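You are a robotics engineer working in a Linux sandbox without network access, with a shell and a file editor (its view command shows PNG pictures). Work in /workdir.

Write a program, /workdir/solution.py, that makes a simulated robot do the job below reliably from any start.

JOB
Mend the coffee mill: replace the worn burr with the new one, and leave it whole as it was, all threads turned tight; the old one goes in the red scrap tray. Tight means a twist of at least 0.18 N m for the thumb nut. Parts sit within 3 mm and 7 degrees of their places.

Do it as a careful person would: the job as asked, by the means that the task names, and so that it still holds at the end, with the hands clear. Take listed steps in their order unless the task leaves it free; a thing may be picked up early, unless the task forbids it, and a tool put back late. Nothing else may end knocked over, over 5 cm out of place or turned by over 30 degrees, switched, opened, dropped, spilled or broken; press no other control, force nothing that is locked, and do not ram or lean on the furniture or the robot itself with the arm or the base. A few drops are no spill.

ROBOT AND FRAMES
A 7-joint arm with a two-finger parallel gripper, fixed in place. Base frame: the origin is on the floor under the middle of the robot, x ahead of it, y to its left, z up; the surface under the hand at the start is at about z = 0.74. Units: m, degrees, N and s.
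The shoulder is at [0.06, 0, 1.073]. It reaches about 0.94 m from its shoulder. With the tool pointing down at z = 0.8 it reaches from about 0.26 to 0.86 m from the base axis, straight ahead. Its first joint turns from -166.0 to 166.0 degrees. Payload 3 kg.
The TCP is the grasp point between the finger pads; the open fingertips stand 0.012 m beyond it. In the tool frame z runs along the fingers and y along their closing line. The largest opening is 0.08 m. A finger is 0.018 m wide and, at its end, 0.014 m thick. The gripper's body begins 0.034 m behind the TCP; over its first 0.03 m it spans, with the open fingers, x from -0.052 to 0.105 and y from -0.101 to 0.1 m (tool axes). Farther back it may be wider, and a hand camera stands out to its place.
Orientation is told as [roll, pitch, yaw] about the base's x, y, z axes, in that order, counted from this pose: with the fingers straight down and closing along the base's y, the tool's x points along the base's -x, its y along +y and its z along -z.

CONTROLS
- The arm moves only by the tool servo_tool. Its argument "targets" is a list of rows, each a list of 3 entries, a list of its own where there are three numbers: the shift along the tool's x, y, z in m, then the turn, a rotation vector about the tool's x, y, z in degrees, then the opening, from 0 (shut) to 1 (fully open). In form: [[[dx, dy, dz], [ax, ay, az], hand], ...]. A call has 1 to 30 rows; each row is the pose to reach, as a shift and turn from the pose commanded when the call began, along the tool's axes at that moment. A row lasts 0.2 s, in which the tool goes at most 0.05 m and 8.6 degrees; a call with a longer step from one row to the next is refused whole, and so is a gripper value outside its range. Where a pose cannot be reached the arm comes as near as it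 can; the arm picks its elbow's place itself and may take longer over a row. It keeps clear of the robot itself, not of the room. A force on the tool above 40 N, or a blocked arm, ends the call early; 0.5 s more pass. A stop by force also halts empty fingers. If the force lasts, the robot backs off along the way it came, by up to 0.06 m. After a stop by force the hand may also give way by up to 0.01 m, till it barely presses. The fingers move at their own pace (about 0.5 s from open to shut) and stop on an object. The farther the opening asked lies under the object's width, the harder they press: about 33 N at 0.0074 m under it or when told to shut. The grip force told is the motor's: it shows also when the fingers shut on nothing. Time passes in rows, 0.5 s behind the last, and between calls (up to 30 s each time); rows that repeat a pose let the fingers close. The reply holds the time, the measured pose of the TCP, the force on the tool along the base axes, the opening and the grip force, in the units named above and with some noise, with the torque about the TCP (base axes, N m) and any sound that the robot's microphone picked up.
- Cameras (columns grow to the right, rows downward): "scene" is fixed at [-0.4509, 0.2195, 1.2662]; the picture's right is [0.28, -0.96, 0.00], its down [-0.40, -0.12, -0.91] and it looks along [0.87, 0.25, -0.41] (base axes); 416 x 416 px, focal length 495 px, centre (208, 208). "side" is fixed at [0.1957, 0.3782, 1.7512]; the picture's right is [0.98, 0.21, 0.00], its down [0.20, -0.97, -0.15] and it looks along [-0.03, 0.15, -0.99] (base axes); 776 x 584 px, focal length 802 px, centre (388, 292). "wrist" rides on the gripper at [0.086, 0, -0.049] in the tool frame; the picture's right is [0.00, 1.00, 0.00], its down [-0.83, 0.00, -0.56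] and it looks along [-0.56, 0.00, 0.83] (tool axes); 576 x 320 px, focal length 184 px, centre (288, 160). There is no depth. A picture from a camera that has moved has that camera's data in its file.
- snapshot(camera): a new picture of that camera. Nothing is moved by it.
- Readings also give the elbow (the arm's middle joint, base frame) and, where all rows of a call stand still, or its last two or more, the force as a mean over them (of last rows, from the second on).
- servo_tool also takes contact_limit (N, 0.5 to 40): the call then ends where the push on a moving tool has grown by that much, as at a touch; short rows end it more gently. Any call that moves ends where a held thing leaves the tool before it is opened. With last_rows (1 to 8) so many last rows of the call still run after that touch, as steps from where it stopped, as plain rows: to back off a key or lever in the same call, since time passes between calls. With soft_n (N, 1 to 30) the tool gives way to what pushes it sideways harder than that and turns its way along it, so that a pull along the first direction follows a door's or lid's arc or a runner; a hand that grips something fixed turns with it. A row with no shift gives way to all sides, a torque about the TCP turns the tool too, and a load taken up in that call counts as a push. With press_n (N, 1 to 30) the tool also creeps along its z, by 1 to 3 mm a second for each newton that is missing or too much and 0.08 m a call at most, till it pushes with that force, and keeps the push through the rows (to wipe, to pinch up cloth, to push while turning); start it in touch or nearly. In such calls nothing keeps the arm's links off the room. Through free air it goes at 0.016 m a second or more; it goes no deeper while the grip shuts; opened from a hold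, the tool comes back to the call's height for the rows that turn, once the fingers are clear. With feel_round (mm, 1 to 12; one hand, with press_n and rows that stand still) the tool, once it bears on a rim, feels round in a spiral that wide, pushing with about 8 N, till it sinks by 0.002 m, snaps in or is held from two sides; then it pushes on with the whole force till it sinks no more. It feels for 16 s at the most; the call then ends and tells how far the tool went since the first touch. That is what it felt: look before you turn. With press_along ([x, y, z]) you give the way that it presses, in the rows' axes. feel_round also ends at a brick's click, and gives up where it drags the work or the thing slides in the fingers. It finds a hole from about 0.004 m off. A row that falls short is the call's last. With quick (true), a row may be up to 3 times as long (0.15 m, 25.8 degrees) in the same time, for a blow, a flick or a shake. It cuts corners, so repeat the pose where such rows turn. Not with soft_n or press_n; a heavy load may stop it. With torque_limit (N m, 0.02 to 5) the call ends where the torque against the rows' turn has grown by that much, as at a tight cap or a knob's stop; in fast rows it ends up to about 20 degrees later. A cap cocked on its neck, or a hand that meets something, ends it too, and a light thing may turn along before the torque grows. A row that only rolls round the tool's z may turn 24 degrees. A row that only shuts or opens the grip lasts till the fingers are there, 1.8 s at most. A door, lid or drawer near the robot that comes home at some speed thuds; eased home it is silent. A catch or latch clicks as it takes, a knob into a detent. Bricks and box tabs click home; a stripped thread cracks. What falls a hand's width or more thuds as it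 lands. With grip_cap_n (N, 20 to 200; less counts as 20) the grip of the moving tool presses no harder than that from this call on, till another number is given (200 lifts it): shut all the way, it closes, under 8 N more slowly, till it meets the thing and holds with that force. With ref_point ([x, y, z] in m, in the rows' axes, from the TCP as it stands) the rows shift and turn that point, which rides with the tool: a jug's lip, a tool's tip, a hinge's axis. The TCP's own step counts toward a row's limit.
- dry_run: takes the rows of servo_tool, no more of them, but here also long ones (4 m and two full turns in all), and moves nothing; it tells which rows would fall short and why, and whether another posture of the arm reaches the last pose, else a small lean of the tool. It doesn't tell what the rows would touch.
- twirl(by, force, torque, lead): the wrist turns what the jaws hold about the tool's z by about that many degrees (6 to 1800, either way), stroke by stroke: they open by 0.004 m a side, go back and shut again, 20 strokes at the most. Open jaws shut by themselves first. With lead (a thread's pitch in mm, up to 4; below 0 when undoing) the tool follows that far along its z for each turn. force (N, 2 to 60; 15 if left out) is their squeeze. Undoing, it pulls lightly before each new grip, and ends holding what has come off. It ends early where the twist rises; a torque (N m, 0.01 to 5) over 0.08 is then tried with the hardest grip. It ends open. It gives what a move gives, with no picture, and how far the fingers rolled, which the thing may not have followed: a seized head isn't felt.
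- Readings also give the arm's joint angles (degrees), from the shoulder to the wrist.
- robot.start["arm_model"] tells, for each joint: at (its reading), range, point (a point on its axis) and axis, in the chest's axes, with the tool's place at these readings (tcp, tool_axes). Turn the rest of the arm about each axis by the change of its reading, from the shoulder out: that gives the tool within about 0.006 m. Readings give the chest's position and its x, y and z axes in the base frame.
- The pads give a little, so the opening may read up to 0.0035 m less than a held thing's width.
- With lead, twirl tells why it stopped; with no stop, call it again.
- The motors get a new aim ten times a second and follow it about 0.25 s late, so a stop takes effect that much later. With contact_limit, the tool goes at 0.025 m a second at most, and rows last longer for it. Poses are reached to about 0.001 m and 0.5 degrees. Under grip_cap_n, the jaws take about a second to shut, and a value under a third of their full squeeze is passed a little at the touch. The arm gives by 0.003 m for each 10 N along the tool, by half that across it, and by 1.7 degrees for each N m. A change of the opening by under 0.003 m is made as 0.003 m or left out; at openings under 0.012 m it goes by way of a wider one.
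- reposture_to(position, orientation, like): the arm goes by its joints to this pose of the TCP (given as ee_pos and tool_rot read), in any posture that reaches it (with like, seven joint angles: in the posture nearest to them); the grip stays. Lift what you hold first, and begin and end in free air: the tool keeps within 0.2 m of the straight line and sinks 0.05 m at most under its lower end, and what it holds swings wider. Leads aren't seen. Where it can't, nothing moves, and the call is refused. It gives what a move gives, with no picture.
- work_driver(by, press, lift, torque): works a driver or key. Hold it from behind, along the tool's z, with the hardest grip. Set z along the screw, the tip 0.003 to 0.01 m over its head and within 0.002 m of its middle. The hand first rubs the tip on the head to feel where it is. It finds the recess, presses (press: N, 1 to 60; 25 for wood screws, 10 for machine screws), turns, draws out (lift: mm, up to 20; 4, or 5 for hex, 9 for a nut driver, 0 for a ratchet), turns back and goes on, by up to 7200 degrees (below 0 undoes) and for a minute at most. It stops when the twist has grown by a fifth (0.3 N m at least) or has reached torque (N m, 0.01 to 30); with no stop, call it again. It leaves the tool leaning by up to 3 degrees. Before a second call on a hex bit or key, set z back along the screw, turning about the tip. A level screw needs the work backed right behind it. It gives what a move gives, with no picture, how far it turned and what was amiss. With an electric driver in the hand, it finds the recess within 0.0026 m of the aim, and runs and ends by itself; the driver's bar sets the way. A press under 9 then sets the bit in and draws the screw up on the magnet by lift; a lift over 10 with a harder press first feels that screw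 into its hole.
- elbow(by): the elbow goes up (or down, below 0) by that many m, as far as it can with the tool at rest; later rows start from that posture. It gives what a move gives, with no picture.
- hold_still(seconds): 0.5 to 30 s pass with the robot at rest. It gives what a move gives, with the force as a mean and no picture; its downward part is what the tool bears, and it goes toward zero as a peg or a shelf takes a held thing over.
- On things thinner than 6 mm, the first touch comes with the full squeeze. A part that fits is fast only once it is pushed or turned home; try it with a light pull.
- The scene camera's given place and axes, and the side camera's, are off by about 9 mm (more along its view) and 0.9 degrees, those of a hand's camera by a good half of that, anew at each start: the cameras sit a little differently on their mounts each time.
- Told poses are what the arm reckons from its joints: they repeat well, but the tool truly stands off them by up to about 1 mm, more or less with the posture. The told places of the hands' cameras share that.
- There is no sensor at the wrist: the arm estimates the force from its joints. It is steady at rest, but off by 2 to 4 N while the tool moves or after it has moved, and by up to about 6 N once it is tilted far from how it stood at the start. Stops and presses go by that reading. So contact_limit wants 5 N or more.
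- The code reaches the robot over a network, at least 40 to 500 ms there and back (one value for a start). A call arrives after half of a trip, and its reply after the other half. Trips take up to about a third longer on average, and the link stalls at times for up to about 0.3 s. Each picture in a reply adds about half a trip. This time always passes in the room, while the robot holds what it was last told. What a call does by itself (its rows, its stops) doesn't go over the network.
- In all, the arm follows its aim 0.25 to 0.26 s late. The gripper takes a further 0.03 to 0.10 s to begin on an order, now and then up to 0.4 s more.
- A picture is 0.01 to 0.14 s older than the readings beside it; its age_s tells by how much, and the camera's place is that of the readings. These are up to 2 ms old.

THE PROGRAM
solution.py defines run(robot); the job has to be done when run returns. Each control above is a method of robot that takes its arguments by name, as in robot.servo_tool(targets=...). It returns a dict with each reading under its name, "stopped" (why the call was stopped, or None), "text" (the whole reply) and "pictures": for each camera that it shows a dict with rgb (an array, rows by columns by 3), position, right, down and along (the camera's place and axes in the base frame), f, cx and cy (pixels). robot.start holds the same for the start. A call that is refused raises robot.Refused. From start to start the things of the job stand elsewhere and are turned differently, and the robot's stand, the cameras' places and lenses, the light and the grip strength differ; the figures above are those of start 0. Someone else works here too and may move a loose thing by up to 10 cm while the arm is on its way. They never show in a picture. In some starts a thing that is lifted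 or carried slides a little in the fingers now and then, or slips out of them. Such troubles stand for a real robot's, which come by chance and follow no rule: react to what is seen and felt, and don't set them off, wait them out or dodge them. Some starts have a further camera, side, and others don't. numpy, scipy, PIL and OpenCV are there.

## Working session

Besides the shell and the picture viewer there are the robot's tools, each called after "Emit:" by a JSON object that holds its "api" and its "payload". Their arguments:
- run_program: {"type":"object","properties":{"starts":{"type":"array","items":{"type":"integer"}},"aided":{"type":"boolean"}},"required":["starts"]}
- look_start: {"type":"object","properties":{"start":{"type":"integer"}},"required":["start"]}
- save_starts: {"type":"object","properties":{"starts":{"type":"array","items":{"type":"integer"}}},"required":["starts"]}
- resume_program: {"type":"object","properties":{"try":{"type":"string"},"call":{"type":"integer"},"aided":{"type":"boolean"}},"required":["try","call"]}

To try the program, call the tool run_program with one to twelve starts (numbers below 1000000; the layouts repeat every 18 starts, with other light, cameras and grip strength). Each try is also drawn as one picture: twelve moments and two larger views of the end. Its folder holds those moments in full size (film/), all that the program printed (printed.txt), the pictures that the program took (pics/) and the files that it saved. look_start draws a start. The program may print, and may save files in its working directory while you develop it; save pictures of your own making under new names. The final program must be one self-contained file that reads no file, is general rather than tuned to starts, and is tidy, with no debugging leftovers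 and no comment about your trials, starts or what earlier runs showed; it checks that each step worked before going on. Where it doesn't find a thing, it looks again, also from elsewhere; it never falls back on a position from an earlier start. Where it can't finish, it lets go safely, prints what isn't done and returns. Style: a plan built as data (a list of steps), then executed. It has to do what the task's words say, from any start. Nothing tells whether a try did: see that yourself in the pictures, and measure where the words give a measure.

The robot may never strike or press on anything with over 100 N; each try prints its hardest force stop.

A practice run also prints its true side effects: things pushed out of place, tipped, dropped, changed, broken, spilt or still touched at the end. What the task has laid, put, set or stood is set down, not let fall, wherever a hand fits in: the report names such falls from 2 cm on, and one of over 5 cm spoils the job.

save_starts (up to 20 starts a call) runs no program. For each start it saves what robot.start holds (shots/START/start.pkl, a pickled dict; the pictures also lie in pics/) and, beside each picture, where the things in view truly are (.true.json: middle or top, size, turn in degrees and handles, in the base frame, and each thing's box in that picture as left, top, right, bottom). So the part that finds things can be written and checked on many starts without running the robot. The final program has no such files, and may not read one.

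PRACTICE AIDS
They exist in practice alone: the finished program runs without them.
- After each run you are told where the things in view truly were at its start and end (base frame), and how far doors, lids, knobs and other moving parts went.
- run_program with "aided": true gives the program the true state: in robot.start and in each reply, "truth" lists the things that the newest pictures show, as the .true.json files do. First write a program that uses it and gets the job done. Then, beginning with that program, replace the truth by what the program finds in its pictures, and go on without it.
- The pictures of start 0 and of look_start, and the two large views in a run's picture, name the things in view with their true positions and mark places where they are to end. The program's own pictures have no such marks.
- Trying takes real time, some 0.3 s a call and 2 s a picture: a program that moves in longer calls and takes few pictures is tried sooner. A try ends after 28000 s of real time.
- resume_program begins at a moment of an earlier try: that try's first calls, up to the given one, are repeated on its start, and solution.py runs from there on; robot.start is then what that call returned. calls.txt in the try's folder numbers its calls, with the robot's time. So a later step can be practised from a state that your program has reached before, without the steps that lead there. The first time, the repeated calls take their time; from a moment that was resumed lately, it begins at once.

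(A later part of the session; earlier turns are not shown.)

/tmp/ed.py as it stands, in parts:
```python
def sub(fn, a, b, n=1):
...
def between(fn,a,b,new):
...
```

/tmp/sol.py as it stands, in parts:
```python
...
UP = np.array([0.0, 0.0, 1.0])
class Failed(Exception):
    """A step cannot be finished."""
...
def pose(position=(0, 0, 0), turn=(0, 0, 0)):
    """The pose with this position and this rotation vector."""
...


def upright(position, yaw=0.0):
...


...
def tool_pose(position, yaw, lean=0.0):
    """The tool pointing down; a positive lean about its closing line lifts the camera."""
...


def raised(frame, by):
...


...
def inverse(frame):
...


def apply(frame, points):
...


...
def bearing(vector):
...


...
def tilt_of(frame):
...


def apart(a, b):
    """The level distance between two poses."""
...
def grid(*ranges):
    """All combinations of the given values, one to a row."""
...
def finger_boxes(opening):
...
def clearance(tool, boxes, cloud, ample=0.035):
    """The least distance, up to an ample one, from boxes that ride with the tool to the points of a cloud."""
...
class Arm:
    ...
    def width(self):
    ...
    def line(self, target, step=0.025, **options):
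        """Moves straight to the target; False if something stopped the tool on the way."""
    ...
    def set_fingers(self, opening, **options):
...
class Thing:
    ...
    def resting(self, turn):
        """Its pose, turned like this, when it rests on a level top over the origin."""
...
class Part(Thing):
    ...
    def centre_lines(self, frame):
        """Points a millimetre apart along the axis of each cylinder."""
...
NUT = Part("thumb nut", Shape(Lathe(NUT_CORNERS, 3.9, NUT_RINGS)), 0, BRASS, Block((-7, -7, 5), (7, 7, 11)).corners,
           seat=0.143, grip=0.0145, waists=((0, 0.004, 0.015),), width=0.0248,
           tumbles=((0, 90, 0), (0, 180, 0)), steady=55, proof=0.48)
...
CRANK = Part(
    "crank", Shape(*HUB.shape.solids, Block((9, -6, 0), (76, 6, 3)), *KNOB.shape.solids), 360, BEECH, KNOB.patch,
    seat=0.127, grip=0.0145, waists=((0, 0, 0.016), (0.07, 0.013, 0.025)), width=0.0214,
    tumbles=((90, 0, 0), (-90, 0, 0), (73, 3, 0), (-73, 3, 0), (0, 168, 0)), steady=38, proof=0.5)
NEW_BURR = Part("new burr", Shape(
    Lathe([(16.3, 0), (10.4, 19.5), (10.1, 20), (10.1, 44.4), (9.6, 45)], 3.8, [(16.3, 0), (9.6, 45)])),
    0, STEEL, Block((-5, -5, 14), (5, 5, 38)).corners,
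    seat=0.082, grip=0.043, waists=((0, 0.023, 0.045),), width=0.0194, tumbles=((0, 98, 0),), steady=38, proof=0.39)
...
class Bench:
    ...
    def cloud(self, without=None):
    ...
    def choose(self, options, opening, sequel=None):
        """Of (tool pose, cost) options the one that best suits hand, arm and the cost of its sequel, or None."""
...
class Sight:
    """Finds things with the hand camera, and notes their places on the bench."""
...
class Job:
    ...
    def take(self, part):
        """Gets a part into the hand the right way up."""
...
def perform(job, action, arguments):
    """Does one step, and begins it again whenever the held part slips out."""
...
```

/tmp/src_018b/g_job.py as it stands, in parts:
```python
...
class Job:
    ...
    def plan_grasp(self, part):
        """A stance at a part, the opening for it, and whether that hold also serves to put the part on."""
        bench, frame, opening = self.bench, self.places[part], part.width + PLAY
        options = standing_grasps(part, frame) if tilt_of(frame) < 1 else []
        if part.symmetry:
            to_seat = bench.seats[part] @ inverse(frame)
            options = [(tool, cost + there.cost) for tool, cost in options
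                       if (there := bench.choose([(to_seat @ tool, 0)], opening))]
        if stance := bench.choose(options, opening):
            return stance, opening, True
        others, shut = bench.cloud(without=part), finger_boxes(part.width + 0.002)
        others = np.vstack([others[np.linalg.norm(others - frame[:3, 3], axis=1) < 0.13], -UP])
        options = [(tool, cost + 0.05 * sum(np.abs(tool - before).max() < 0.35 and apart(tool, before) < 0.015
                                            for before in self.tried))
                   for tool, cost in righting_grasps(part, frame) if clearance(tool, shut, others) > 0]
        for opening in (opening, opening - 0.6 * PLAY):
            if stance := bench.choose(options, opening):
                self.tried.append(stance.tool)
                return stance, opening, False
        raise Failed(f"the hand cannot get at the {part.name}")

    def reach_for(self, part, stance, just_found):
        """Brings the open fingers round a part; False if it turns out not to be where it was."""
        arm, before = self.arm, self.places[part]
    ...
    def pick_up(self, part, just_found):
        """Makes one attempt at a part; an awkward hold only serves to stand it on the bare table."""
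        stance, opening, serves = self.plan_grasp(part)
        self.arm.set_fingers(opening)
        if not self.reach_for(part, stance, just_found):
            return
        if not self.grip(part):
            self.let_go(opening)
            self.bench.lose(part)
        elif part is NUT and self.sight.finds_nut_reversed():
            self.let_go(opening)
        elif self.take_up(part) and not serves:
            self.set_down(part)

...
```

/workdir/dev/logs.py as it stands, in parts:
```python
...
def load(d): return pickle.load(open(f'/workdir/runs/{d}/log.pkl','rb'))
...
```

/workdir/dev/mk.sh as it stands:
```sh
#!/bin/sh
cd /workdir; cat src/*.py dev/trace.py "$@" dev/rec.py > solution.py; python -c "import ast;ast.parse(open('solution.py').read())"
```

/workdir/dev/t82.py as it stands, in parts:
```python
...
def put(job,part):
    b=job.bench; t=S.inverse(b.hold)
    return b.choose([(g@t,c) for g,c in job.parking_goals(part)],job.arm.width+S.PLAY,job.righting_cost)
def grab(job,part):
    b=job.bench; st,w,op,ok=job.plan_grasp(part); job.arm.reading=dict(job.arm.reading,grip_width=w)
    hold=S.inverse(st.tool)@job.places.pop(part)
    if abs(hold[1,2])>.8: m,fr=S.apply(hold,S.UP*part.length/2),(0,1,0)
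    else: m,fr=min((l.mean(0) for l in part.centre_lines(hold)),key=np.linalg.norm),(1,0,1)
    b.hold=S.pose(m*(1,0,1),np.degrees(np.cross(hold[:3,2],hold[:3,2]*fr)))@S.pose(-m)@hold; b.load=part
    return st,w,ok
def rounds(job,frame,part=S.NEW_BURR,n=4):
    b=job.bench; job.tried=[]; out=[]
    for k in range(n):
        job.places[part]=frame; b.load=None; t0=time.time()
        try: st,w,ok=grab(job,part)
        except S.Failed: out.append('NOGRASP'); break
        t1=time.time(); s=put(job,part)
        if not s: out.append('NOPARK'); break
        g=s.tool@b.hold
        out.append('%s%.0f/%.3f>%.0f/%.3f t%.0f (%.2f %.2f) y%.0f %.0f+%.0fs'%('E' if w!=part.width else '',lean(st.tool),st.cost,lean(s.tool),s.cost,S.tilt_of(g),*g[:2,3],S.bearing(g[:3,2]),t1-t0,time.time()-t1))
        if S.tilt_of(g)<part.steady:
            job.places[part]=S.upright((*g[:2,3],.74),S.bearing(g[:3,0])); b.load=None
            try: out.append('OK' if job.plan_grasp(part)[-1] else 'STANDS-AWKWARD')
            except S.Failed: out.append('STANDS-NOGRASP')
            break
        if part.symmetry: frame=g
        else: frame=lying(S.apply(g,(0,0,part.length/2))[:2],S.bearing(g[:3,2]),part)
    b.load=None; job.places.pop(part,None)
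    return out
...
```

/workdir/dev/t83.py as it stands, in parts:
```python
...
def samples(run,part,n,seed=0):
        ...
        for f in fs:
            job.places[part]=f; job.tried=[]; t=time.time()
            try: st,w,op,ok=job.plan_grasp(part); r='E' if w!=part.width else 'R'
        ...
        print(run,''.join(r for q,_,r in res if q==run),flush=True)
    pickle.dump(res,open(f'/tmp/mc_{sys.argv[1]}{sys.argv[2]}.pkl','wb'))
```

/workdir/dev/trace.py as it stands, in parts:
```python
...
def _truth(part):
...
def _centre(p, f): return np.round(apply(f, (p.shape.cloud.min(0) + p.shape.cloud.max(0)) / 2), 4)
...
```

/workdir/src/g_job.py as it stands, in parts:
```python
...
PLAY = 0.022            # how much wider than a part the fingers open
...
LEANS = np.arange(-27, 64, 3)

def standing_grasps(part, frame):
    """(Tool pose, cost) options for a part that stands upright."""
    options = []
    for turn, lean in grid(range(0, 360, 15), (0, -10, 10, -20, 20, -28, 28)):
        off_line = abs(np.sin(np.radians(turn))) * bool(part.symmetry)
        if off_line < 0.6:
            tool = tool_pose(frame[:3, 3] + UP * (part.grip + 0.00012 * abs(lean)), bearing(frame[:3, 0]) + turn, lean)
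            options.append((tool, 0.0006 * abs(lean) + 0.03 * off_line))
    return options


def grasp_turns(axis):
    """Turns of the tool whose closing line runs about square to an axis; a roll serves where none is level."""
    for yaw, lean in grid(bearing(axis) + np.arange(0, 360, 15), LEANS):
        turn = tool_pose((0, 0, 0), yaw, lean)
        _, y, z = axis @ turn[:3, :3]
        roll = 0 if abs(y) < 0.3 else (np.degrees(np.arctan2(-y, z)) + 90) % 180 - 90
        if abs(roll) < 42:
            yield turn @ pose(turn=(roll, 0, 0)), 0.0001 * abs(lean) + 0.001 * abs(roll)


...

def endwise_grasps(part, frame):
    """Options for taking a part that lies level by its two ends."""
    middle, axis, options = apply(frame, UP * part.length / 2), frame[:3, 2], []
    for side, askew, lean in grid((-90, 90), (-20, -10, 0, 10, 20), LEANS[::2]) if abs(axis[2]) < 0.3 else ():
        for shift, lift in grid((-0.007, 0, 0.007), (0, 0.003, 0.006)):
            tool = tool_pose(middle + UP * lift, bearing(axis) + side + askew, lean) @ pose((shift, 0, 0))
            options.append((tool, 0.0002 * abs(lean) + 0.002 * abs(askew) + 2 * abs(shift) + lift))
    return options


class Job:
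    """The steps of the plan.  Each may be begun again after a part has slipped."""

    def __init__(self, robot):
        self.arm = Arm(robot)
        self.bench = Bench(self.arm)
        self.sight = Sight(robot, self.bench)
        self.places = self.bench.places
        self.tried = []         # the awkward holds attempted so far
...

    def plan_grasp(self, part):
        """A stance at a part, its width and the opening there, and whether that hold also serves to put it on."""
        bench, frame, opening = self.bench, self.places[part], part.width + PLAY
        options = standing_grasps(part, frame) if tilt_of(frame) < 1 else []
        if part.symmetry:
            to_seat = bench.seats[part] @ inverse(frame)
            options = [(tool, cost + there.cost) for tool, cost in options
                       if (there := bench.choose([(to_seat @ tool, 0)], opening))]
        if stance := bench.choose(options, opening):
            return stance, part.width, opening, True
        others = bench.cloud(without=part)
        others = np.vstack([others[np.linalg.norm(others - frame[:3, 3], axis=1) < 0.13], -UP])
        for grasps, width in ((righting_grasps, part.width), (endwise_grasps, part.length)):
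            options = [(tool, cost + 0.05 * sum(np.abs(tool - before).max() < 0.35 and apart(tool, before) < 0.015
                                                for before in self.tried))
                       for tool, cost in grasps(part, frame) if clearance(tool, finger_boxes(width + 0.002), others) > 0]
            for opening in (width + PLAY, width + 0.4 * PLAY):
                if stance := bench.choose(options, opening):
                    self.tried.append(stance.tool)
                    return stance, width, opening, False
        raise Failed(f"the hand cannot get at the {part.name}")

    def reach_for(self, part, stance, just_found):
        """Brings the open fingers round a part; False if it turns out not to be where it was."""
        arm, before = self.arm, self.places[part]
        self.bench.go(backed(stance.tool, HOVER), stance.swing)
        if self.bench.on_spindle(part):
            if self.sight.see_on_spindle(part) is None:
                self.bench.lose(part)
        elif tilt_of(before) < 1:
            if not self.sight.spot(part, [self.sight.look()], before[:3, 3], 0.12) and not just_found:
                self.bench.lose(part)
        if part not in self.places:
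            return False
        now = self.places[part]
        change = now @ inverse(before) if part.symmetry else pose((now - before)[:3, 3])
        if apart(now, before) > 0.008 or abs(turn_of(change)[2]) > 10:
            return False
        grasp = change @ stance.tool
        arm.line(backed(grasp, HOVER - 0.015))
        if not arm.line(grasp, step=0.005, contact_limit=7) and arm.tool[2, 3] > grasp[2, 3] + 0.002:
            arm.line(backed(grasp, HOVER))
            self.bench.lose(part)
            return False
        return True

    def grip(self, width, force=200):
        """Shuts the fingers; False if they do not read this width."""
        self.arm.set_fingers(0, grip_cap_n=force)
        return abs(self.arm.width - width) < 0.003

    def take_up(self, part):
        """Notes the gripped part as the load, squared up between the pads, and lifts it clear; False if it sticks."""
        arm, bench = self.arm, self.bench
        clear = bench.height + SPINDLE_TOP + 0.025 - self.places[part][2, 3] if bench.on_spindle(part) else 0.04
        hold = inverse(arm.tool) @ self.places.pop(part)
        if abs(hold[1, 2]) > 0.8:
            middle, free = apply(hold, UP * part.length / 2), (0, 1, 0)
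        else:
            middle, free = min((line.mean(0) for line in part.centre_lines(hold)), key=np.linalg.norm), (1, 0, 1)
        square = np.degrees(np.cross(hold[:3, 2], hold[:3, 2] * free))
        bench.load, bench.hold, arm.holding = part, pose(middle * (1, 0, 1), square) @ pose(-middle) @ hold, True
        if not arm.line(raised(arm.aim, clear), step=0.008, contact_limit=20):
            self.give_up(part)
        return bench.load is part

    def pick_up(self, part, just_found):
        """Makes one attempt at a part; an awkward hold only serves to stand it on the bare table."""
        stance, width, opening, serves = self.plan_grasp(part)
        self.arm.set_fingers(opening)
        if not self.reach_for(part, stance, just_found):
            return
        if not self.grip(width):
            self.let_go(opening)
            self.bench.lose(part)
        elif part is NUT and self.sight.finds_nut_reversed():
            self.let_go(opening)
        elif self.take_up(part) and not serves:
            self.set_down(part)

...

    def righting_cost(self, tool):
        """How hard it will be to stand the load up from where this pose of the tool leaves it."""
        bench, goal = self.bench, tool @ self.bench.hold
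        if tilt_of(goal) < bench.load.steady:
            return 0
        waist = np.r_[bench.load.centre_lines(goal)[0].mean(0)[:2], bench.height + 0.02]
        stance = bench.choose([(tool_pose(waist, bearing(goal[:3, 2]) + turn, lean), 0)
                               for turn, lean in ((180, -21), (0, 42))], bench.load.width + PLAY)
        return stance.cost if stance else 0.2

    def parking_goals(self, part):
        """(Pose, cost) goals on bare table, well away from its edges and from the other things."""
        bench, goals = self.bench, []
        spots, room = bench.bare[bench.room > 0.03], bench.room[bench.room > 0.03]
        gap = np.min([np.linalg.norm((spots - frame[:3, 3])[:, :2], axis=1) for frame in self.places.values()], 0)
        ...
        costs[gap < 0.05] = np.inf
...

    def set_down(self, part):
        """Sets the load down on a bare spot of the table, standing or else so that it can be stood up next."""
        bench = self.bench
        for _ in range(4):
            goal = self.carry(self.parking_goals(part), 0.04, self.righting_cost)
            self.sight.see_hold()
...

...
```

```bash
cd /workdir/src; python - <<'E'
import sys; sys.path.insert(0,'/tmp')
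from ed import *
between('g_job.py','def endwise_grasps(','class Job:','''def squaring_grasps(part, frame):
    """Options from all sides for a part that lies level; the pads then turn it square or end on to them."""
    middle, axis, options = apply(frame, UP * part.length / 2), frame[:3, 2], []
    for turn, lean, roll in grid(range(0, 360, 15), LEANS[::3], (-8, 0, 8)) if abs(axis[2]) < 0.3 else ():
        tool = tool_pose(middle, bearing(axis) + turn, lean) @ pose(turn=(roll, 0, 0))
        cost = 0.0002 * abs(lean) + 0.002 * (abs(roll) + abs((turn + 45) % 90 - 45))
        for shift, lift in grid((-0.007, 0, 0.007), (0, 0.004, 0.008)):
            options.append((raised(tool @ pose((shift, 0, 0)), lift), cost + 2 * (abs(shift) + lift)))
    return options


''')
sub('g_job.py','"""A stance at a part, its width and the opening there, and whether that hold also serves to put it on."""','"""A stance at a part, the opening for it, and whether that hold also serves to put the part on."""')
between('g_job.py','            return stance, part.width, opening, True','    def reach_for(','''            return stance, opening, True
        others, shut = bench.cloud(without=part), finger_boxes(part.width + 0.002)
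        others = np.vstack([others[np.linalg.norm(others - frame[:3, 3], axis=1) < 0.13], -UP])
        for grasps, span in ((righting_grasps, part.width), (squaring_grasps, max(part.width, part.length))):
            options = [(tool, cost + 0.05 * sum(np.abs(tool - before).max() < 0.35 and apart(tool, before) < 0.015
                                                for before in self.tried))
                       for tool, cost in grasps(part, frame) if clearance(tool, shut, others) > 0]
            for opening in (span + PLAY, span + 0.4 * PLAY):
                if stance := bench.choose(options, opening):
                    self.tried.append(stance.tool)
                    return stance, opening, False
        raise Failed(f"the hand cannot get at the {part.name}")

''')
between('g_job.py','    def grip(','    def take_up(','''    def grip(self, *widths, force=200):
        """Shuts the fingers; False if they read none of these widths."""
        self.arm.set_fingers(0, grip_cap_n=force)
        return any(abs(self.arm.width - width) < 0.003 for width in widths)

''')
sub('g_job.py','if not self.grip(width):','if not self.grip(part.width, part.width if serves else part.length):')
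sub('g_job.py','stance, width, opening, serves = self.plan_grasp','stance, opening, serves = self.plan_grasp')
between('g_job.py','        hold = inverse(arm.tool) @ self.places.pop(part)','        if not arm.line(raised(arm.aim, clear)','''        hold = squared(part, inverse(arm.tool) @ self.places.pop(part), arm.width)
        bench.load, bench.hold, arm.holding = part, hold, True
''')
sub('g_job.py','''class Job:''','''def squared(part, hold, width):
    """A part's pose in the tool's frame once the pads have shut on it, down to this width."""
    if abs(width - part.length) < abs(width - part.width):
        middle, axis = apply(hold, UP * part.length / 2), hold[:3, 2] * (0, 1, 0)
    else:
        middle, axis = min((line.mean(0) for line in part.centre_lines(hold)), key=np.linalg.norm), hold[:3, 2] * (1, 0, 1)
    turn = np.degrees(np.cross(hold[:3, 2], axis)) / max(np.linalg.norm(axis), 0.1)
    return pose(middle * (1, 0, 1), turn) @ pose(-middle) @ hold


class Job:''')
sub('g_job.py','"""Notes the gripped part as the load, squared up between the pads, and lifts it clear; False if it sticks."""','"""Notes the gripped part as the load, and lifts it clear; False if it sticks."""')
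E
cd ../dev; export OMP_NUM_THREADS=1; python - <<'E'
import sys; sys.path.insert(0,'/tmp')
from ed import *
between('t82.py','def grab(','def rounds(','''_sq=S.squaring_grasps; used=[0]
def sq(p,f): used[0]=1; return _sq(p,f)
S.squaring_grasps=sq
def grab(job,part):
    b=job.bench; used[0]=0; st,op,ok=job.plan_grasp(part); hold=S.inverse(st.tool)@job.places.pop(part)
    w=part.length if abs(hold[1,2])>.7 else part.width; job.arm.reading=dict(job.arm.reading,grip_width=w)
    b.hold=S.squared(part,hold,w); b.load=part
    return st,w,ok
''')
sub('t82.py',"'E' if w!=part.width else ''","'E' if w!=part.width else 'Q' if used[0] else ''")
between('t83.py','            job.places[part]=f; job.tried','    pickle.dump','''            t=time.time(); out=rounds(job,f,part)
            r='X' if out==['NOGRASP'] else str(len(out)-1) if out[-1]=='OK' else 'F'
            res.append((run,f,r))
            if r not in '12X' or out[0][0] in 'EQ' or time.time()-t>60: print('   ',round(S.tilt_of(f)),out,flush=True)
        print(run,''.join(r for q,_,r in res if q==run),flush=True)
''')
E
time (timeout 570 python t83.py C 0 3 > /tmp/o1 2>&1 & timeout 570 python t83.py N 1 4 > /tmp/o2 2>&1; wait); cat /tmp/o1; echo; cat /tmp/o2
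```

```text
    168 ['-27/0.263>57/1.119 t108 (0.18 0.43) y45 25+3s', '-27/0.107>63/0.115 t18 (0.23 0.44) y30 5+3s', 'STANDS-AWKWARD']
    90 ['E-9/0.023>0/1.069 t90 (0.40 0.70) y-90 6+8s', '-18/0.081>51/0.154 t21 (0.08 0.63) y-45 4+5s', 'OK']
016_start54 2F2
016_start56 111
016_start58 111
016_start60 222
016_start62 122
016_start49 212
015_start46 111
    73 ['Q-9/0.094>6/1.039 t86 (0.77 0.20) y-151 12+6s', '-21/0.063>57/0.089 t8 (0.79 0.14) y-90 4+4s', 'OK']
    168 ['63/0.247>-24/1.083 t102 (0.76 0.21) y-75 20+5s', '24/0.217>42/1.045 t84 (0.75 0.20) y-60 8+4s', '42/0.104>-21/0.077 t14 (0.77 0.16) y0 6+3s', 'OK']
015_start48 123
    73 ['-15/0.040>48/0.117 t10 (0.52 0.53) y150 3+3s', 'STANDS-AWKWARD']
015_start51 2F1

016_start55 X12X
016_start57 22XX
    90 ['E54/0.158>-0/1.040 t86 (0.78 -0.23) y-102 6+10s', '-24/0.058>36/0.122 t30 (0.76 -0.27) y-105 1+4s', 'OK']
016_start59 22X2
016_start61 122X
016_start53 2X22
015_start45 1122
015_start47 1X12
015_start50 2222
    90 ['E-18/0.026>0/1.047 t90 (0.27 0.74) y-60 6+9s', '-18/0.057>39/0.135 t33 (0.29 0.72) y-15 2+3s', 'OK']
015_start52 2212
real	7m41.142s
user	14m6.582s
sys	0m0.612s
```

```bash
cd /workdir/dev; export OMP_NUM_THREADS=1; python - <<'E'
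from t83 import *
res=pickle.load(open('/tmp/mc_N1.pkl','rb'))
for run,f,r in res:
    if r!='X': continue
    job,_=samples(run,S.NUT,0); m=job.places[S.MILL]; c=S.apply(f,S.UP*.0075)
    print(run,round(S.tilt_of(f)),'in mill frame',np.round(S.apply(S.inverse(m),c),3),'reach %.2f'%np.linalg.norm((c-job.bench.kinematics.shoulder)[:2]),'axis',np.round(S.bearing((S.inverse(m)@f)[:3,2])))
E
cd ..; cat src/*.py | python -c "import ast,sys;ast.parse(sys.stdin.read());print('ok')"; cat /tmp/src_018/*.py | cmp - solution.py && echo "solution.py = 018"
```

```text
016_start55 90 in mill frame [-0.07   0.036  0.013] reach 0.78 axis 27.0
016_start55 180 in mill frame [-0.087  0.022  0.007] reach 0.77 axis -141.0
016_start57 180 in mill frame [-0.089 -0.033  0.007] reach 0.70 axis -114.0
016_start57 180 in mill frame [-0.087 -0.016  0.007] reach 0.72 axis -114.0
016_start59 90 in mill frame [-0.07  -0.007  0.013] reach 0.75 axis -108.0
016_start61 180 in mill frame [-0.028 -0.081  0.007] reach 0.61 axis -93.0
016_start53 90 in mill frame [-0.004 -0.073  0.013] reach 0.63 axis 47.0
015_start47 90 in mill frame [-0.1    0.023  0.013] reach 0.76 axis 103.0
ok
solution.py = 018
```

```bash
cd /workdir/src; python - <<'E'
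import sys; sys.path.insert(0,'/tmp')
from ed import *
between('g_job.py','def standing_grasps(','def grasp_turns(','''def standing_grasps(part):
    """(Tool pose, cost) options for a part that stands upright at the origin."""
    options = []
    for turn, lean in grid(range(0, 360, 15), (0, -10, 10, -20, 20, -28, 28)):
        off_line = abs(np.sin(np.radians(turn))) * bool(part.symmetry)
        if off_line < 0.6:
            tool = tool_pose(UP * (part.grip + 0.00012 * abs(lean)), turn, lean)
            options.append((tool, 0.0006 * abs(lean) + 0.03 * off_line))
    return options


''')
between('g_job.py','    def plan_grasp(','        others, shut =','''    def serving_grasps(self, part):
        """Those standing grasps with which the hand can also put the part on, turned as it has to be."""
        bench, options = self.bench, standing_grasps(part)
        if not part.symmetry:
            return options
        return [(tool, cost + there.cost) for tool, cost in options
                if (there := bench.choose([(bench.seats[part] @ tool, 0)], part.width + PLAY))]

    def plan_grasp(self, part):
        """A stance at a part, the opening for it, and whether that hold also serves to put the part on."""
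        bench, frame = self.bench, self.places[part]
        options = [(frame @ tool, cost) for tool, cost in self.serving_grasps(part)] if tilt_of(frame) < 1 else []
        if stance := bench.choose(options, part.width + PLAY):
            return stance, part.width + PLAY, True
''')
between('g_job.py','    def righting_cost(','    def parking_goals(','''    def regrasp_cost(self, serving, tool):
        """How hard the next grasp will be where this pose of the tool leaves the load."""
        bench, part, goal = self.bench, self.bench.load, tool @ self.bench.hold
        if tilt_of(goal) < part.steady:
            standing = upright((*goal[:2, 3], bench.height), bearing(goal[:3, 0]))
            tools = [standing @ grasp for grasp, _ in sorted(serving, key=cost_of)[:24:3]]
        else:
            waist = (*part.centre_lines(goal)[0].mean(0)[:2], bench.height + 0.02)
            tools = [tool_pose(waist, bearing(goal[:3, 2]) + turn, lean) for turn, lean in ((180, -21), (0, 42))]
        stance = bench.choose([(tool, 0) for tool in tools], part.width + PLAY)
        return stance.cost if stance else 0.2

''')
sub('g_job.py','''    def set_down(self, part):''','''    def set_down(self, part, sequel=None):''')
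sub('g_job.py','0.04, self.righting_cost)','0.04, sequel)')
sub('g_job.py',''', standing or else so that it can be stood up next."""''',''', standing if the hand can do that."""''')
sub('g_job.py','''        elif self.take_up(part) and not serves:
            self.set_down(part)''','''        elif self.take_up(part) and not serves:
            self.set_down(part, partial(self.regrasp_cost, self.serving_grasps(part)))''')
E
cd ../dev; export OMP_NUM_THREADS=1; sed -i 's/job.righting_cost)/S.partial(job.regrasp_cost,job.serving_grasps(part)))/' t82.py
cat > t86.py <<'E'
from t83 import *
for run,part,n in ((('016_start54',S.CRANK,3),('015_start51',S.CRANK,3),('015_start46',S.CRANK,3)),(('015_start46',S.NEW_BURR,5),('016_start59',S.NUT,3),('015_start46',S.NUT,4),('016_start57',S.NEW_BURR,4)))[int(sys.argv[1])]:
    job,fs=samples(run,part,n)
    for f in fs: print(run,part.name,round(S.tilt_of(f)),rounds(job,f,part),flush=True)
E
time (timeout 570 python t86.py 0 > /tmp/o1 2>&1 & timeout 570 python t86.py 1 > /tmp/o2 2>&1; wait); cat /tmp/o1; echo; cat /tmp/o2
```

```text
016_start54 crank 90 ['-3/0.204>3/1.081 t96 (0.33 0.66) y-30 5+5s', '-21/0.083>42/0.174 t33 (0.43 0.64) y-0 5+14s', 'OK']
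016_start54 crank 168 ['-27/0.263>57/1.119 t108 (0.18 0.43) y45 24+4s', '-27/0.107>63/0.126 t18 (0.20 0.45) y60 6+5s', 'OK']
016_start54 crank 90 ['E-9/0.023>0/1.069 t90 (0.40 0.70) y-90 6+10s', '-18/0.081>39/0.164 t33 (0.43 0.64) y0 4+17s', 'OK']
015_start51 crank 90 ['9/0.131>15/1.060 t84 (0.24 0.73) y165 4+6s', '-15/0.060>48/0.140 t21 (0.20 0.72) y-15 4+4s', 'OK']
015_start51 crank 73 ['-15/0.040>48/0.119 t10 (0.58 0.53) y120 3+5s', 'OK']
015_start51 crank 90 ['48/0.083>-21/0.114 t21 (0.23 0.73) y75 3+4s', 'OK']
015_start46 crank 90 ['-21/0.096>33/0.164 t36 (0.51 0.36) y-15 4+2s', 'OK']
015_start46 crank 73 ['-9/0.088>48/0.125 t16 (0.51 0.36) y-90 6+4s', 'OK']
015_start46 crank 90 ['48/0.083>-21/0.118 t21 (0.53 0.30) y15 3+5s', 'OK']

015_start46 new burr 98 ['9/0.152>6/1.107 t95 (0.58 0.33) y-165 3+3s', '-24/0.085>63/0.134 t11 (0.53 0.30) y-30 2+5s', 'OK']
015_start46 new burr 98 ['E27/0.073>0/1.261 t90 (0.58 0.30) y135 7+3s', 'E-0/0.023>9/1.112 t90 (0.54 0.32) y-180 8+3s', '-24/0.084>63/0.135 t11 (0.53 0.30) y-30 3+5s', 'OK']
015_start46 new burr 98 ['NOGRASP']
015_start46 new burr 98 ['E-0/0.041>9/1.102 t90 (0.58 0.33) y-165 8+4s', '-24/0.085>63/0.134 t11 (0.53 0.30) y-30 3+6s', 'OK']
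015_start46 new burr 98 ['-6/0.115>63/0.175 t29 (0.52 0.30) y-30 3+4s', 'OK']
016_start59 thumb nut 90 ['E54/0.158>-0/1.040 t86 (0.78 -0.23) y-102 7+10s', '-24/0.058>36/0.122 t30 (0.76 -0.27) y-75 1+4s', 'OK']
016_start59 thumb nut 180 ['-15/0.245>45/1.388 t120 (0.78 -0.24) y-90 4+5s', '-18/0.057>39/0.132 t33 (0.76 -0.27) y-75 1+4s', 'OK']
016_start59 thumb nut 90 ['NOGRASP']
015_start46 thumb nut 180 ['-3/0.317>39/1.436 t138 (0.44 0.37) y-30 14+8s', '-21/0.058>36/0.159 t33 (0.47 0.37) y0 2+10s', 'OK']
015_start46 thumb nut 90 ['21/0.190>27/1.085 t84 (0.44 0.38) y-75 4+15s', '-18/0.057>39/0.162 t33 (0.47 0.37) y0 3+7s', 'OK']
015_start46 thumb nut 90 ['Q9/0.129>45/0.200 t49 (0.48 0.37) y-62 17+3s', 'OK']
015_start46 thumb nut 90 ['-3/0.123>42/0.189 t45 (0.48 0.37) y-60 5+5s', 'OK']
016_start57 new burr 98 ['-18/0.073>60/0.135 t20 (0.49 -0.64) y0 1+3s', 'OK']
016_start57 new burr 98 ['NOGRASP']
016_start57 new burr 98 ['NOGRASP']
016_start57 new burr 98 ['30/0.215>42/1.085 t86 (0.63 -0.32) y-135 1+6s', '-18/0.073>60/0.135 t20 (0.49 -0.64) y0 2+4s', 'OK']
real	3m52.125s
user	6m40.373s
sys	0m0.377s
```

```bash
cd /workdir/dev; cat > lay.py <<'E'


# ---- practice only: lays parts flat, to exercise the squaring grasps
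import time as _t
_T0 = _t.time(); _force = [None]; _rng = []
_rg, _sg, _stg = righting_grasps, squaring_grasps, standing_grasps
def righting_grasps(part, frame): return [] if _force[0] is not None and 45 < tilt_of(frame) < 135 else _rg(part, frame)
def squaring_grasps(part, frame):
    options = _sg(part, frame)
    if _force[0] is None: return options
    return [(t, c) for t, c in options if abs(np.degrees(np.arcsin(min(1, abs(t[:3, 1] @ frame[:3, 2])))) - _force[0]) < 10]
_grip = Job.grip
def _g(self, *w, **k):
    r = _grip(self, *w, **k)
    if len(w) == 2:
        print('  grip %.4f force %s' % (self.arm.width, _force[0]))
        if w[0] != w[1]: _force[0] = None
    return r
Job.grip = _g
_sh = Sight.see_hold
def _s(self):
    v = _sh(self); p = self.bench.load; f = self.arm.tool @ self.bench.hold
    print('  held', _centre(p, f), 't%.0f' % tilt_of(f), _truth(p)); return v
Sight.see_hold = _s
def lay(job, part, askew):
    global standing_grasps
    if _t.time() - _T0 > 2400: return
    if part is not NEW_BURR or job.bench.load: perform(job, Job.park, (part,))
    standing_grasps = lambda p: [(t, c) for t, c in _stg(p) if t[2, 0] < -0.3]
    try: job.take(part)
    finally: standing_grasps = _stg
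    job.rests = lambda p: [(raised(p.resting(tool_pose((0, 0, 0), 0, l) @ job.bench.hold), g), 0.002 * (63 - l) + 5 * g)
                           for l in (63, 57) for g in (0, 0.012, 0.018, 0.024)]
    try: job.set_down(part, partial(job.regrasp_cost, job.serving_grasps(part)))
    finally: del job.rests
    _force[0] = askew; print('  LAID, askew', askew, _truth(part))
    try: job.take(part)
    finally: _force[0] = None
    print('  RECOVERED real %.0f' % (_t.time() - _T0))
def _tests(job):
    k = int(np.asarray(job.arm.robot.start['pictures']['scene']['rgb']).sum()) % 2
    for part, askews in ((NEW_BURR, (84, 60) if k else (45, 30)), (NUT, (90,) if k else (45,)), (CRANK, (30,) if k else (90,))):
        try:
            for askew in askews: perform(job, lay, (part, askew))
            perform(job, Job.park, (part,))
        except Failed as e:
            print('\nGROUP FAILED', part.name, e, _truth(part))
            perform(job, Job.withdraw, ())
PLAN = PLAN[:1] + [('tests', _tests)]
E
cd ..; sh dev/mk.sh dev/lay.py
```

```text
(no output)
```

Emit:
{"api": "run_program", "payload": {"starts": [208,216,205,212], "aided": true}}

```text
start 208: the program ran to its end; ended at 647 s after 281 calls; force stops 0; side effects: none; picture: runs/020_start208/film.png
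truly, at the start (base frame, m): new burr middle [0.611, 0.309, 0.762], turned -77.0 degrees; mill crank middle [0.613, 0.399, 0.882], turned -120.0 degrees; thumb nut middle [0.63, 0.43, 0.89], turned 180.0 degrees; worn burr middle [0.63, 0.43, 0.844], turned 180.0 degrees; scrap top [0.48, 0.515, 0.744], turned 91.0 degrees
truly, at the end (base frame, m): new burr middle [0.611, 0.309, 0.762], turned -77.0 degrees; mill crank middle [0.536, 0.278, 0.754], turned 68.0 degrees; thumb nut middle [0.462, 0.374, 0.747], turned -146.0 degrees; worn burr middle [0.63, 0.43, 0.844], turned 180.0 degrees; scrap top [0.48, 0.515, 0.744], turned 91.0 degrees; fermenting jar leaflet middle [0.65, 0.143, 0.873], turned 0.0 degrees; red scrap tray middle [0.48, 0.515, 0.75], turned 91.0 degrees
 lean-20 [0.5   0.332 0.757]
  regrasp_cost None
  regrasp_cost None
  regrasp_cost None
  regrasp_cost None
  regrasp_cost None
  regrasp_cost None
  regrasp_cost None
  regrasp_cost None
  regrasp_cost None
  regrasp_cost None
  regrasp_cost None
  regrasp_cost None
  regrasp_cost None
  regrasp_cost None
  regrasp_cost None
  regrasp_cost None
  regrasp_cost None
  regrasp_cost None
  regrasp_cost None
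  regrasp_cost None
  regrasp_cost None
  regrasp_cost None
  regrasp_cost None
  regrasp_cost None
  regrasp_cost None
  regrasp_cost None
  regrasp_cost None
  regrasp_cost None
  regrasp_cost None
  regrasp_cost None
  regrasp_cost None
  carry stance 0.148 sw-30 lean12 [0.7   0.331 0.769]
  hold moved [-0.   0.3 -0.4] [-0.1  0.9 -0.4]
  held [0.7367 0.3225 0.8017] t10 TRUE c[0.737, 0.321, 0.802] t9 y-14.0
  short -5.5 (goal tilt 9)
  examine crank [(0.62, 0), (0.26, 73), (0.23, 90)] ('(0.7012 0.3317 0.7401 t0 y-15)', array([0.7354, 0.3228, 0.7556])) TRUE c[0.735, 0.321, 0.755] t0 y-14.0
  plan_grasp stance 0.068 sw-30 lean-20 [0.701 0.332 0.757]
  spot crank [(0.38, 0), (0.07, 0), (0.03, 0)] (0.7004 0.3310 0.7401 t0 y-9) 
  grip 0.0211 force None
  regrasp_cost None
  regrasp_cost None
  regrasp_cost None
  regrasp_cost stance 0.020 sw-60 lean-21 [0.53  0.327 0.76 ]
  regrasp_cost None
  regrasp_cost None
  regrasp_cost stance 0.021 sw0 lean42 [0.506 0.279 0.76 ]
  regrasp_cost stance 0.015 sw0 lean42 [0.506 0.279 0.76 ]
  regrasp_cost None
  regrasp_cost None
  regrasp_cost None
  regrasp_cost None
  regrasp_cost None
  regrasp_cost None
  regrasp_cost None
  regrasp_cost None
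  regrasp_cost None
  regrasp_cost stance 0.021 sw0 lean42 [0.506 0.279 0.76 ]
  regrasp_cost stance 0.015 sw0 lean42 [0.506 0.279 0.76 ]
  regrasp_cost None
  regrasp_cost stance 0.016 sw-30 lean-21 [0.51  0.359 0.76 ]
  carry stance 0.203 sw0 lean63 [0.499 0.285 0.777]
  held [0.5157 0.2939 0.8467] t83 TRUE c[0.514, 0.29, 0.848] t83 y29.0
  short -6.2 (goal tilt 83)
  examine crank [(0.67, 73), (0.47, 90), (0.33, 0)] ('(0.5346 0.2421 0.7501 t73 y67)', array([0.5347, 0.2806, 0.7532])) TRUE c[0.536, 0.278, 0.754] t75 y68.0
  LAID, askew 30 TRUE c[0.536, 0.278, 0.754] t75 y68.0
  plan_grasp None
  plan_grasp None
  plan_grasp None
  plan_grasp None
  plan_grasp None

GROUP FAILED crank the hand cannot get at the crank TRUE c[0.536, 0.278, 0.754] t75 y68.0

# withdraw 627.1 The mill has its new burr, and the worn one is in the scrap tray.

# withdraw 645.0 real 1032 s, cpu 287 s

start 216: the program ran to its end; ended at 1120 s after 404 calls; force stops 0; side effects: none; picture: runs/020_start216/film.png
truly, at the start (base frame, m): new burr middle [0.363, 0.62, 0.762], turned -120.0 degrees; mill crank middle [0.221, 0.574, 0.882], turned -75.0 degrees; thumb nut middle [0.212, 0.608, 0.89], turned -135.0 degrees; worn burr middle [0.212, 0.608, 0.844], turned -135.0 degrees; scrap top [0.086, 0.515, 0.744], turned -53.0 degrees; red scrap tray middle [0.086, 0.515, 0.75], turned -53.0 degrees
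truly, at the end (base frame, m): new burr middle [0.328, 0.684, 0.762], turned -139.0 degrees; mill crank middle [0.171, 0.425, 0.755], turned -152.0 degrees; thumb nut middle [0.332, 0.488, 0.747], turned 123.0 degrees; worn burr middle [0.212, 0.608, 0.844], turned -135.0 degrees; scrap top [0.086, 0.515, 0.744], turned -53.0 degrees; red scrap tray middle [0.086, 0.515, 0.75], turned -53.0 degrees; fermenting jar leaflet middle [0.429, 0.42, 0.873], turned 45.0 degrees
cost None
  regrasp_cost None
  regrasp_cost None
  regrasp_cost None
  regrasp_cost stance 0.019 sw-30 lean-20 [0.381 0.68  0.757]
  regrasp_cost None
  regrasp_cost None
  regrasp_cost None
  regrasp_cost None
  regrasp_cost None
  regrasp_cost stance 0.018 sw-30 lean-20 [0.389 0.712 0.757]
  regrasp_cost stance 0.018 sw-30 lean-20 [0.389 0.712 0.757]
  regrasp_cost stance 0.045 sw-30 lean-20 [0.389 0.712 0.757]
  regrasp_cost stance 0.021 sw-60 lean-20 [0.317 0.768 0.757]
  regrasp_cost None
  regrasp_cost None
  regrasp_cost None
  regrasp_cost None
  regrasp_cost stance 0.052 sw-30 lean-20 [0.413 0.732 0.757]
  regrasp_cost stance 0.052 sw-30 lean-20 [0.413 0.732 0.757]
  regrasp_cost stance 0.022 sw-30 lean-20 [0.385 0.744 0.757]
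  regrasp_cost None
  regrasp_cost None
  regrasp_cost None
  regrasp_cost stance 0.038 sw-30 lean-20 [0.477 0.668 0.757]
  regrasp_cost None
  regrasp_cost None
  regrasp_cost None
  regrasp_cost None
  regrasp_cost None
  regrasp_cost None
  regrasp_cost stance 0.031 sw-30 lean-20 [0.477 0.7   0.757]
  regrasp_cost None
  regrasp_cost None
  regrasp_cost stance 0.021 sw30 lean-20 [0.085 0.632 0.757]
  regrasp_cost stance 0.035 sw-60 lean-20 [0.373 0.772 0.757]
  regrasp_cost None
  regrasp_cost None
  regrasp_cost stance 0.035 sw-60 lean-20 [0.213 0.792 0.757]
  regrasp_cost None
  regrasp_cost None
  regrasp_cost None
  regrasp_cost stance 0.038 sw-30 lean-20 [0.409 0.764 0.757]
  regrasp_cost stance 0.047 sw-60 lean-20 [0.409 0.764 0.757]
  regrasp_cost None
  regrasp_cost None
  regrasp_cost None
  regrasp_cost None
  regrasp_cost None
  regrasp_cost stance 0.018 sw-30 lean-20 [0.053 0.632 0.757]
  regrasp_cost stance 0.018 sw-30 lean-20 [0.053 0.632 0.757]
  regrasp_cost stance 0.047 sw-60 lean-20 [0.433 0.628 0.757]
  regrasp_cost None
  regrasp_cost stance 0.047 sw-60 lean-20 [0.433 0.628 0.757]
  regrasp_cost None
  regrasp_cost None
  regrasp_cost stance 0.014 sw0 lean-20 [0.029 0.612 0.757]
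  regrasp_cost stance 0.018 sw-30 lean-20 [0.029 0.612 0.757]
  carry stance 0.072 sw0 lean9 [0.14  0.407 0.766]
  hold moved [ 0.  -0.1  0.4] [ 0.   1.4 -0. ]
  held [0.1708 0.4262 0.7958] t2 TRUE c[0.171, 0.425, 0.794] t3 y-152.0
  short 1.0 (goal tilt 0)
  plan_grasp stance 0.056 sw-60 lean-20 [0.201 0.444 0.757]

GROUP FAILED crank the arm does not reach there TRUE c[0.171, 0.425, 0.755] t0 y-152.0

# withdraw 1112.2 The mill has its new burr, and the worn one is in the scrap tray.

# withdraw 1116.7 real 1734 s, cpu 351 s

start 205: the program ran to its end; ended at 1633 s after 700 calls; force stops 1, the hardest at 45 N; side effects: none; picture: runs/020_start205/film.png
truly, at the start (base frame, m): new burr middle [0.201, 0.712, 0.762], turned 84.0 degrees; mill crank middle [0.15, 0.562, 0.882], turned -30.0 degrees; thumb nut middle [0.12, 0.58, 0.89], turned -90.0 degrees; worn burr middle [0.12, 0.58, 0.844], turned -90.0 degrees; scrap top [0.063, 0.442, 0.744], turned -36.0 degrees; red scrap tray middle [0.063, 0.442, 0.75], turned -36.0 degrees
truly, at the end (base frame, m): new burr middle [0.174, 0.742, 0.762], turned 129.0 degrees; mill crank middle [0.106, 0.772, 0.755], turned 60.0 degrees; thumb nut middle [0.153, 0.769, 0.747], turned 99.0 degrees; worn burr middle [0.12, 0.58, 0.844], turned -90.0 degrees; scrap top [0.063, 0.442, 0.744], turned -36.0 degrees; tower ring middle [0.045, 0.975, 0.75], turned -90.0 degrees; tower ring middle [0.22, 0.975, 0.75], turned -90.0 degrees; fermenting jar leaflet middle [0.406, 0.6, 0.873], turned 90.0 degrees; red scrap tray middle [0.063, 0.442, 0.75], turned -36.0 degrees
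xamine thumb nut [(0.79, 0), (0.64, 180), (0.42, 90)] ('(0.1529 0.7690 0.7395 t0 y0)', array([0.1529, 0.769 , 0.747 ])) TRUE c[0.153, 0.769, 0.747] t180 y99.0
  plan_grasp stance 0.000 sw0 lean-0 [0.153 0.769 0.754]
  spot thumb nut [(0.9, 0), (0.06, 0), (0.02, 0)] (0.1524 0.7685 0.7395 t0 y-0) 
  reach_for False 
  lying thumb nut [(0.78, 0), (0.7, 180), (0.33, 90)] (0.1536 0.7692 0.7395 t0 y0)
  examine thumb nut [(0.78, 0), (0.68, 180), (0.41, 90)] ('(0.1527 0.7690 0.7395 t0 y0)', array([0.1527, 0.769 , 0.747 ])) TRUE c[0.153, 0.769, 0.747] t180 y99.0
  plan_grasp stance 0.000 sw0 lean-0 [0.153 0.769 0.754]
  spot thumb nut [(0.9, 0), (0.02, 0), (0.02, 0)] (0.1525 0.7685 0.7395 t0 y0) 
  reach_for False 
  lying thumb nut [(0.76, 0), (0.67, 180), (0.3, 90)] (0.1538 0.7692 0.7395 t0 y-0)
  examine thumb nut [(0.76, 0), (0.67, 180), (0.43, 90)] ('(0.1528 0.7692 0.7395 t0 y0)', array([0.1528, 0.7692, 0.747 ])) TRUE c[0.153, 0.769, 0.747] t180 y99.0
  plan_grasp stance 0.000 sw0 lean-0 [0.153 0.769 0.754]
  spot thumb nut [(0.91, 0), (0.05, 0), (0.02, 0)] (0.1527 0.7687 0.7395 t0 y-0) 
  reach_for False 
  lying thumb nut [(0.76, 0), (0.71, 180), (0.28, 90)] (0.1536 0.7685 0.7395 t0 y-0)
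  examine thumb nut [(0.77, 0), (0.66, 180), (0.4, 90)] ('(0.1528 0.7690 0.7395 t0 y0)', array([0.1528, 0.769 , 0.747 ])) TRUE c[0.153, 0.769, 0.747] t180 y99.0
  plan_grasp stance 0.000 sw0 lean-0 [0.153 0.769 0.754]
  spot thumb nut [(0.92, 0), (0.07, 0), (0.03, 0)] (0.1525 0.7684 0.7395 t0 y-0) 
  reach_for False 
  lying thumb nut [(0.76, 0), (0.7, 180), (0.34, 90)] (0.1540 0.7691 0.7395 t0 y-0)
  examine thumb nut [(0.78, 0), (0.65, 180), (0.44, 90)] ('(0.1528 0.7691 0.7395 t0 y0)', array([0.1528, 0.7691, 0.747 ])) TRUE c[0.153, 0.769, 0.747] t180 y99.0
  plan_grasp stance 0.000 sw0 lean-0 [0.153 0.769 0.754]
  spot thumb nut [(0.89, 0), (0.07, 0), (0.04, 0)] (0.1524 0.7686 0.7395 t0 y-0) 
  reach_for False 

GROUP FAILED thumb nut the thumb nut could not be taken TRUE c[0.153, 0.769, 0.747] t180 y99.0

# withdraw 1592.2 
# lay crank 90 1596.4 
# park crank 1596.4   plan_grasp stance 0.011 sw0 lean-0 [0.121 0.58  0.881]
  on spindle crank -0.4 0.2
  grip 0.0215 force None
  carry stance 0.019 sw0 lean-0 [0.089 0.74  0.754]
  hold moved [-2.2 -0.1 -1. ] [-0.  -6.6  0.1]
  held [0.1066 0.7697 0.7916] t6 TRUE c[0.107, 0.77, 0.791] t8 y60.0
  short 0.0 (goal tilt 0)
The mill has its new burr, and the worn one is in the scrap tray.

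# withdraw 1628.6 real 2540 s, cpu 485 s

start 212: the program ran to its end; ended at 1130 s after 401 calls; force stops 0; side effects: none; picture: runs/020_start212/film.png
truly, at the start (base frame, m): new burr middle [0.3, 0.525, 0.762], turned -76.0 degrees; mill crank middle [0.486, 0.575, 0.882], turned 15.0 degrees; thumb nut middle [0.453, 0.566, 0.89], turned -45.0 degrees; worn burr middle [0.453, 0.566, 0.844], turned -45.0 degrees; scrap top [0.583, 0.465, 0.744], turned -32.0 degrees; red scrap tray middle [0.583, 0.465, 0.75], turned -32.0 degrees
truly, at the end (base frame, m): new burr middle [0.317, 0.679, 0.762], turned -44.0 degrees; mill crank middle [0.26, 0.652, 0.755], turned -60.0 degrees; thumb nut middle [0.489, 0.389, 0.747], turned 179.0 degrees; worn burr middle [0.453, 0.566, 0.844], turned -45.0 degrees; scrap top [0.583, 0.465, 0.744], turned -32.0 degrees; tower ring middle [0.12, 0.792, 0.75], turned -45.0 degrees; tower ring middle [0.244, 0.916, 0.75], turned -45.0 degrees; amber coffee chamber middle [0.067, 0.937, 0.773], turned -45.0 degrees; drip funnel middle [0.0, 0.87, 0.748], turned -45.0 degrees; small carafe middle [0.141, 1.011, 0.776], turned -45.0 degrees
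.015 sw0 lean42 [0.282 0.606 0.76 ]
  regrasp_cost stance 0.015 sw0 lean42 [0.282 0.606 0.76 ]
  regrasp_cost stance 0.014 sw0 lean-21 [0.281 0.606 0.76 ]
  regrasp_cost stance 0.018 sw30 lean42 [0.281 0.606 0.76 ]
  regrasp_cost None
  regrasp_cost stance 0.015 sw0 lean42 [0.218 0.701 0.76 ]
  regrasp_cost stance 0.015 sw0 lean42 [0.218 0.702 0.76 ]
  regrasp_cost stance 0.015 sw0 lean42 [0.218 0.702 0.76 ]
  regrasp_cost stance 0.015 sw0 lean-21 [0.218 0.702 0.76 ]
  regrasp_cost stance 0.013 sw0 lean-21 [0.217 0.702 0.76 ]
  regrasp_cost stance 0.013 sw0 lean-21 [0.217 0.702 0.76 ]
  regrasp_cost stance 0.016 sw0 lean-21 [0.217 0.702 0.76 ]
  regrasp_cost None
  regrasp_cost None
  regrasp_cost stance 0.013 sw0 lean-21 [0.217 0.702 0.76 ]
  regrasp_cost stance 0.013 sw0 lean-21 [0.217 0.702 0.76 ]
  regrasp_cost stance 0.022 sw0 lean-21 [0.39  0.713 0.76 ]
  regrasp_cost stance 0.015 sw0 lean42 [0.242 0.681 0.76 ]
  regrasp_cost stance 0.015 sw0 lean42 [0.242 0.681 0.76 ]
  regrasp_cost stance 0.015 sw0 lean42 [0.242 0.682 0.76 ]
  regrasp_cost stance 0.015 sw0 lean42 [0.242 0.682 0.76 ]
  regrasp_cost stance 0.015 sw0 lean-21 [0.242 0.682 0.76 ]
  regrasp_cost stance 0.013 sw0 lean-21 [0.241 0.682 0.76 ]
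  regrasp_cost stance 0.013 sw0 lean-21 [0.241 0.682 0.76 ]
  regrasp_cost stance 0.013 sw0 lean-21 [0.241 0.682 0.76 ]
  regrasp_cost stance 0.018 sw0 lean-21 [0.241 0.682 0.76 ]
  regrasp_cost None
  regrasp_cost None
  carry stance 0.059 sw0 lean63 [0.237 0.674 0.821]
  hold moved [0.5 0.2 0.9] [-0.2 -0.1 -0.4]
  held [0.236  0.6719 0.8252] t82 TRUE c[0.236, 0.671, 0.826] t83 y-109.0
  short -1.1 (goal tilt 83)
  examine crank [(0.34, 171), (0.32, 14), (0.29, 168)] NO TRUE c[0.263, 0.717, 0.755] t0 y-120.0
  LAID, askew 90 TRUE c[0.263, 0.717, 0.755] t0 y-120.0
  lying crank [(0.72, 0), (0.38, 90), (0.37, 73)] (0.2811 0.7466 0.7399 t0 y-120)
  examine crank [(0.72, 0), (0.26, 0), (0.26, 73)] ('(0.2803 0.7474 0.7399 t0 y-120)', array([0.2627, 0.7168, 0.7554])) TRUE c[0.263, 0.717, 0.755] t0 y-120.0
  plan_grasp stance 0.020 sw0 lean-0 [0.28  0.747 0.754]
  spot crank [(0.84, 0), (0.39, 0), (0.35, 0)] (0.2804 0.7472 0.7399 t0 y-120) 
  grip 0.0209 force 90
  RECOVERED real 1770

# park crank 1109.5   carry stance 0.055 sw0 lean-0 [0.241 0.681 0.754]
  held [0.2588 0.6507 0.7949] t0 TRUE c[0.259, 0.651, 0.795] t0 y-61.0
  short 0.0 (goal tilt 0)
The mill has its new burr, and the worn one is in the scrap tray.

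# withdraw 1124.6 real 1809 s, cpu 479 s
```

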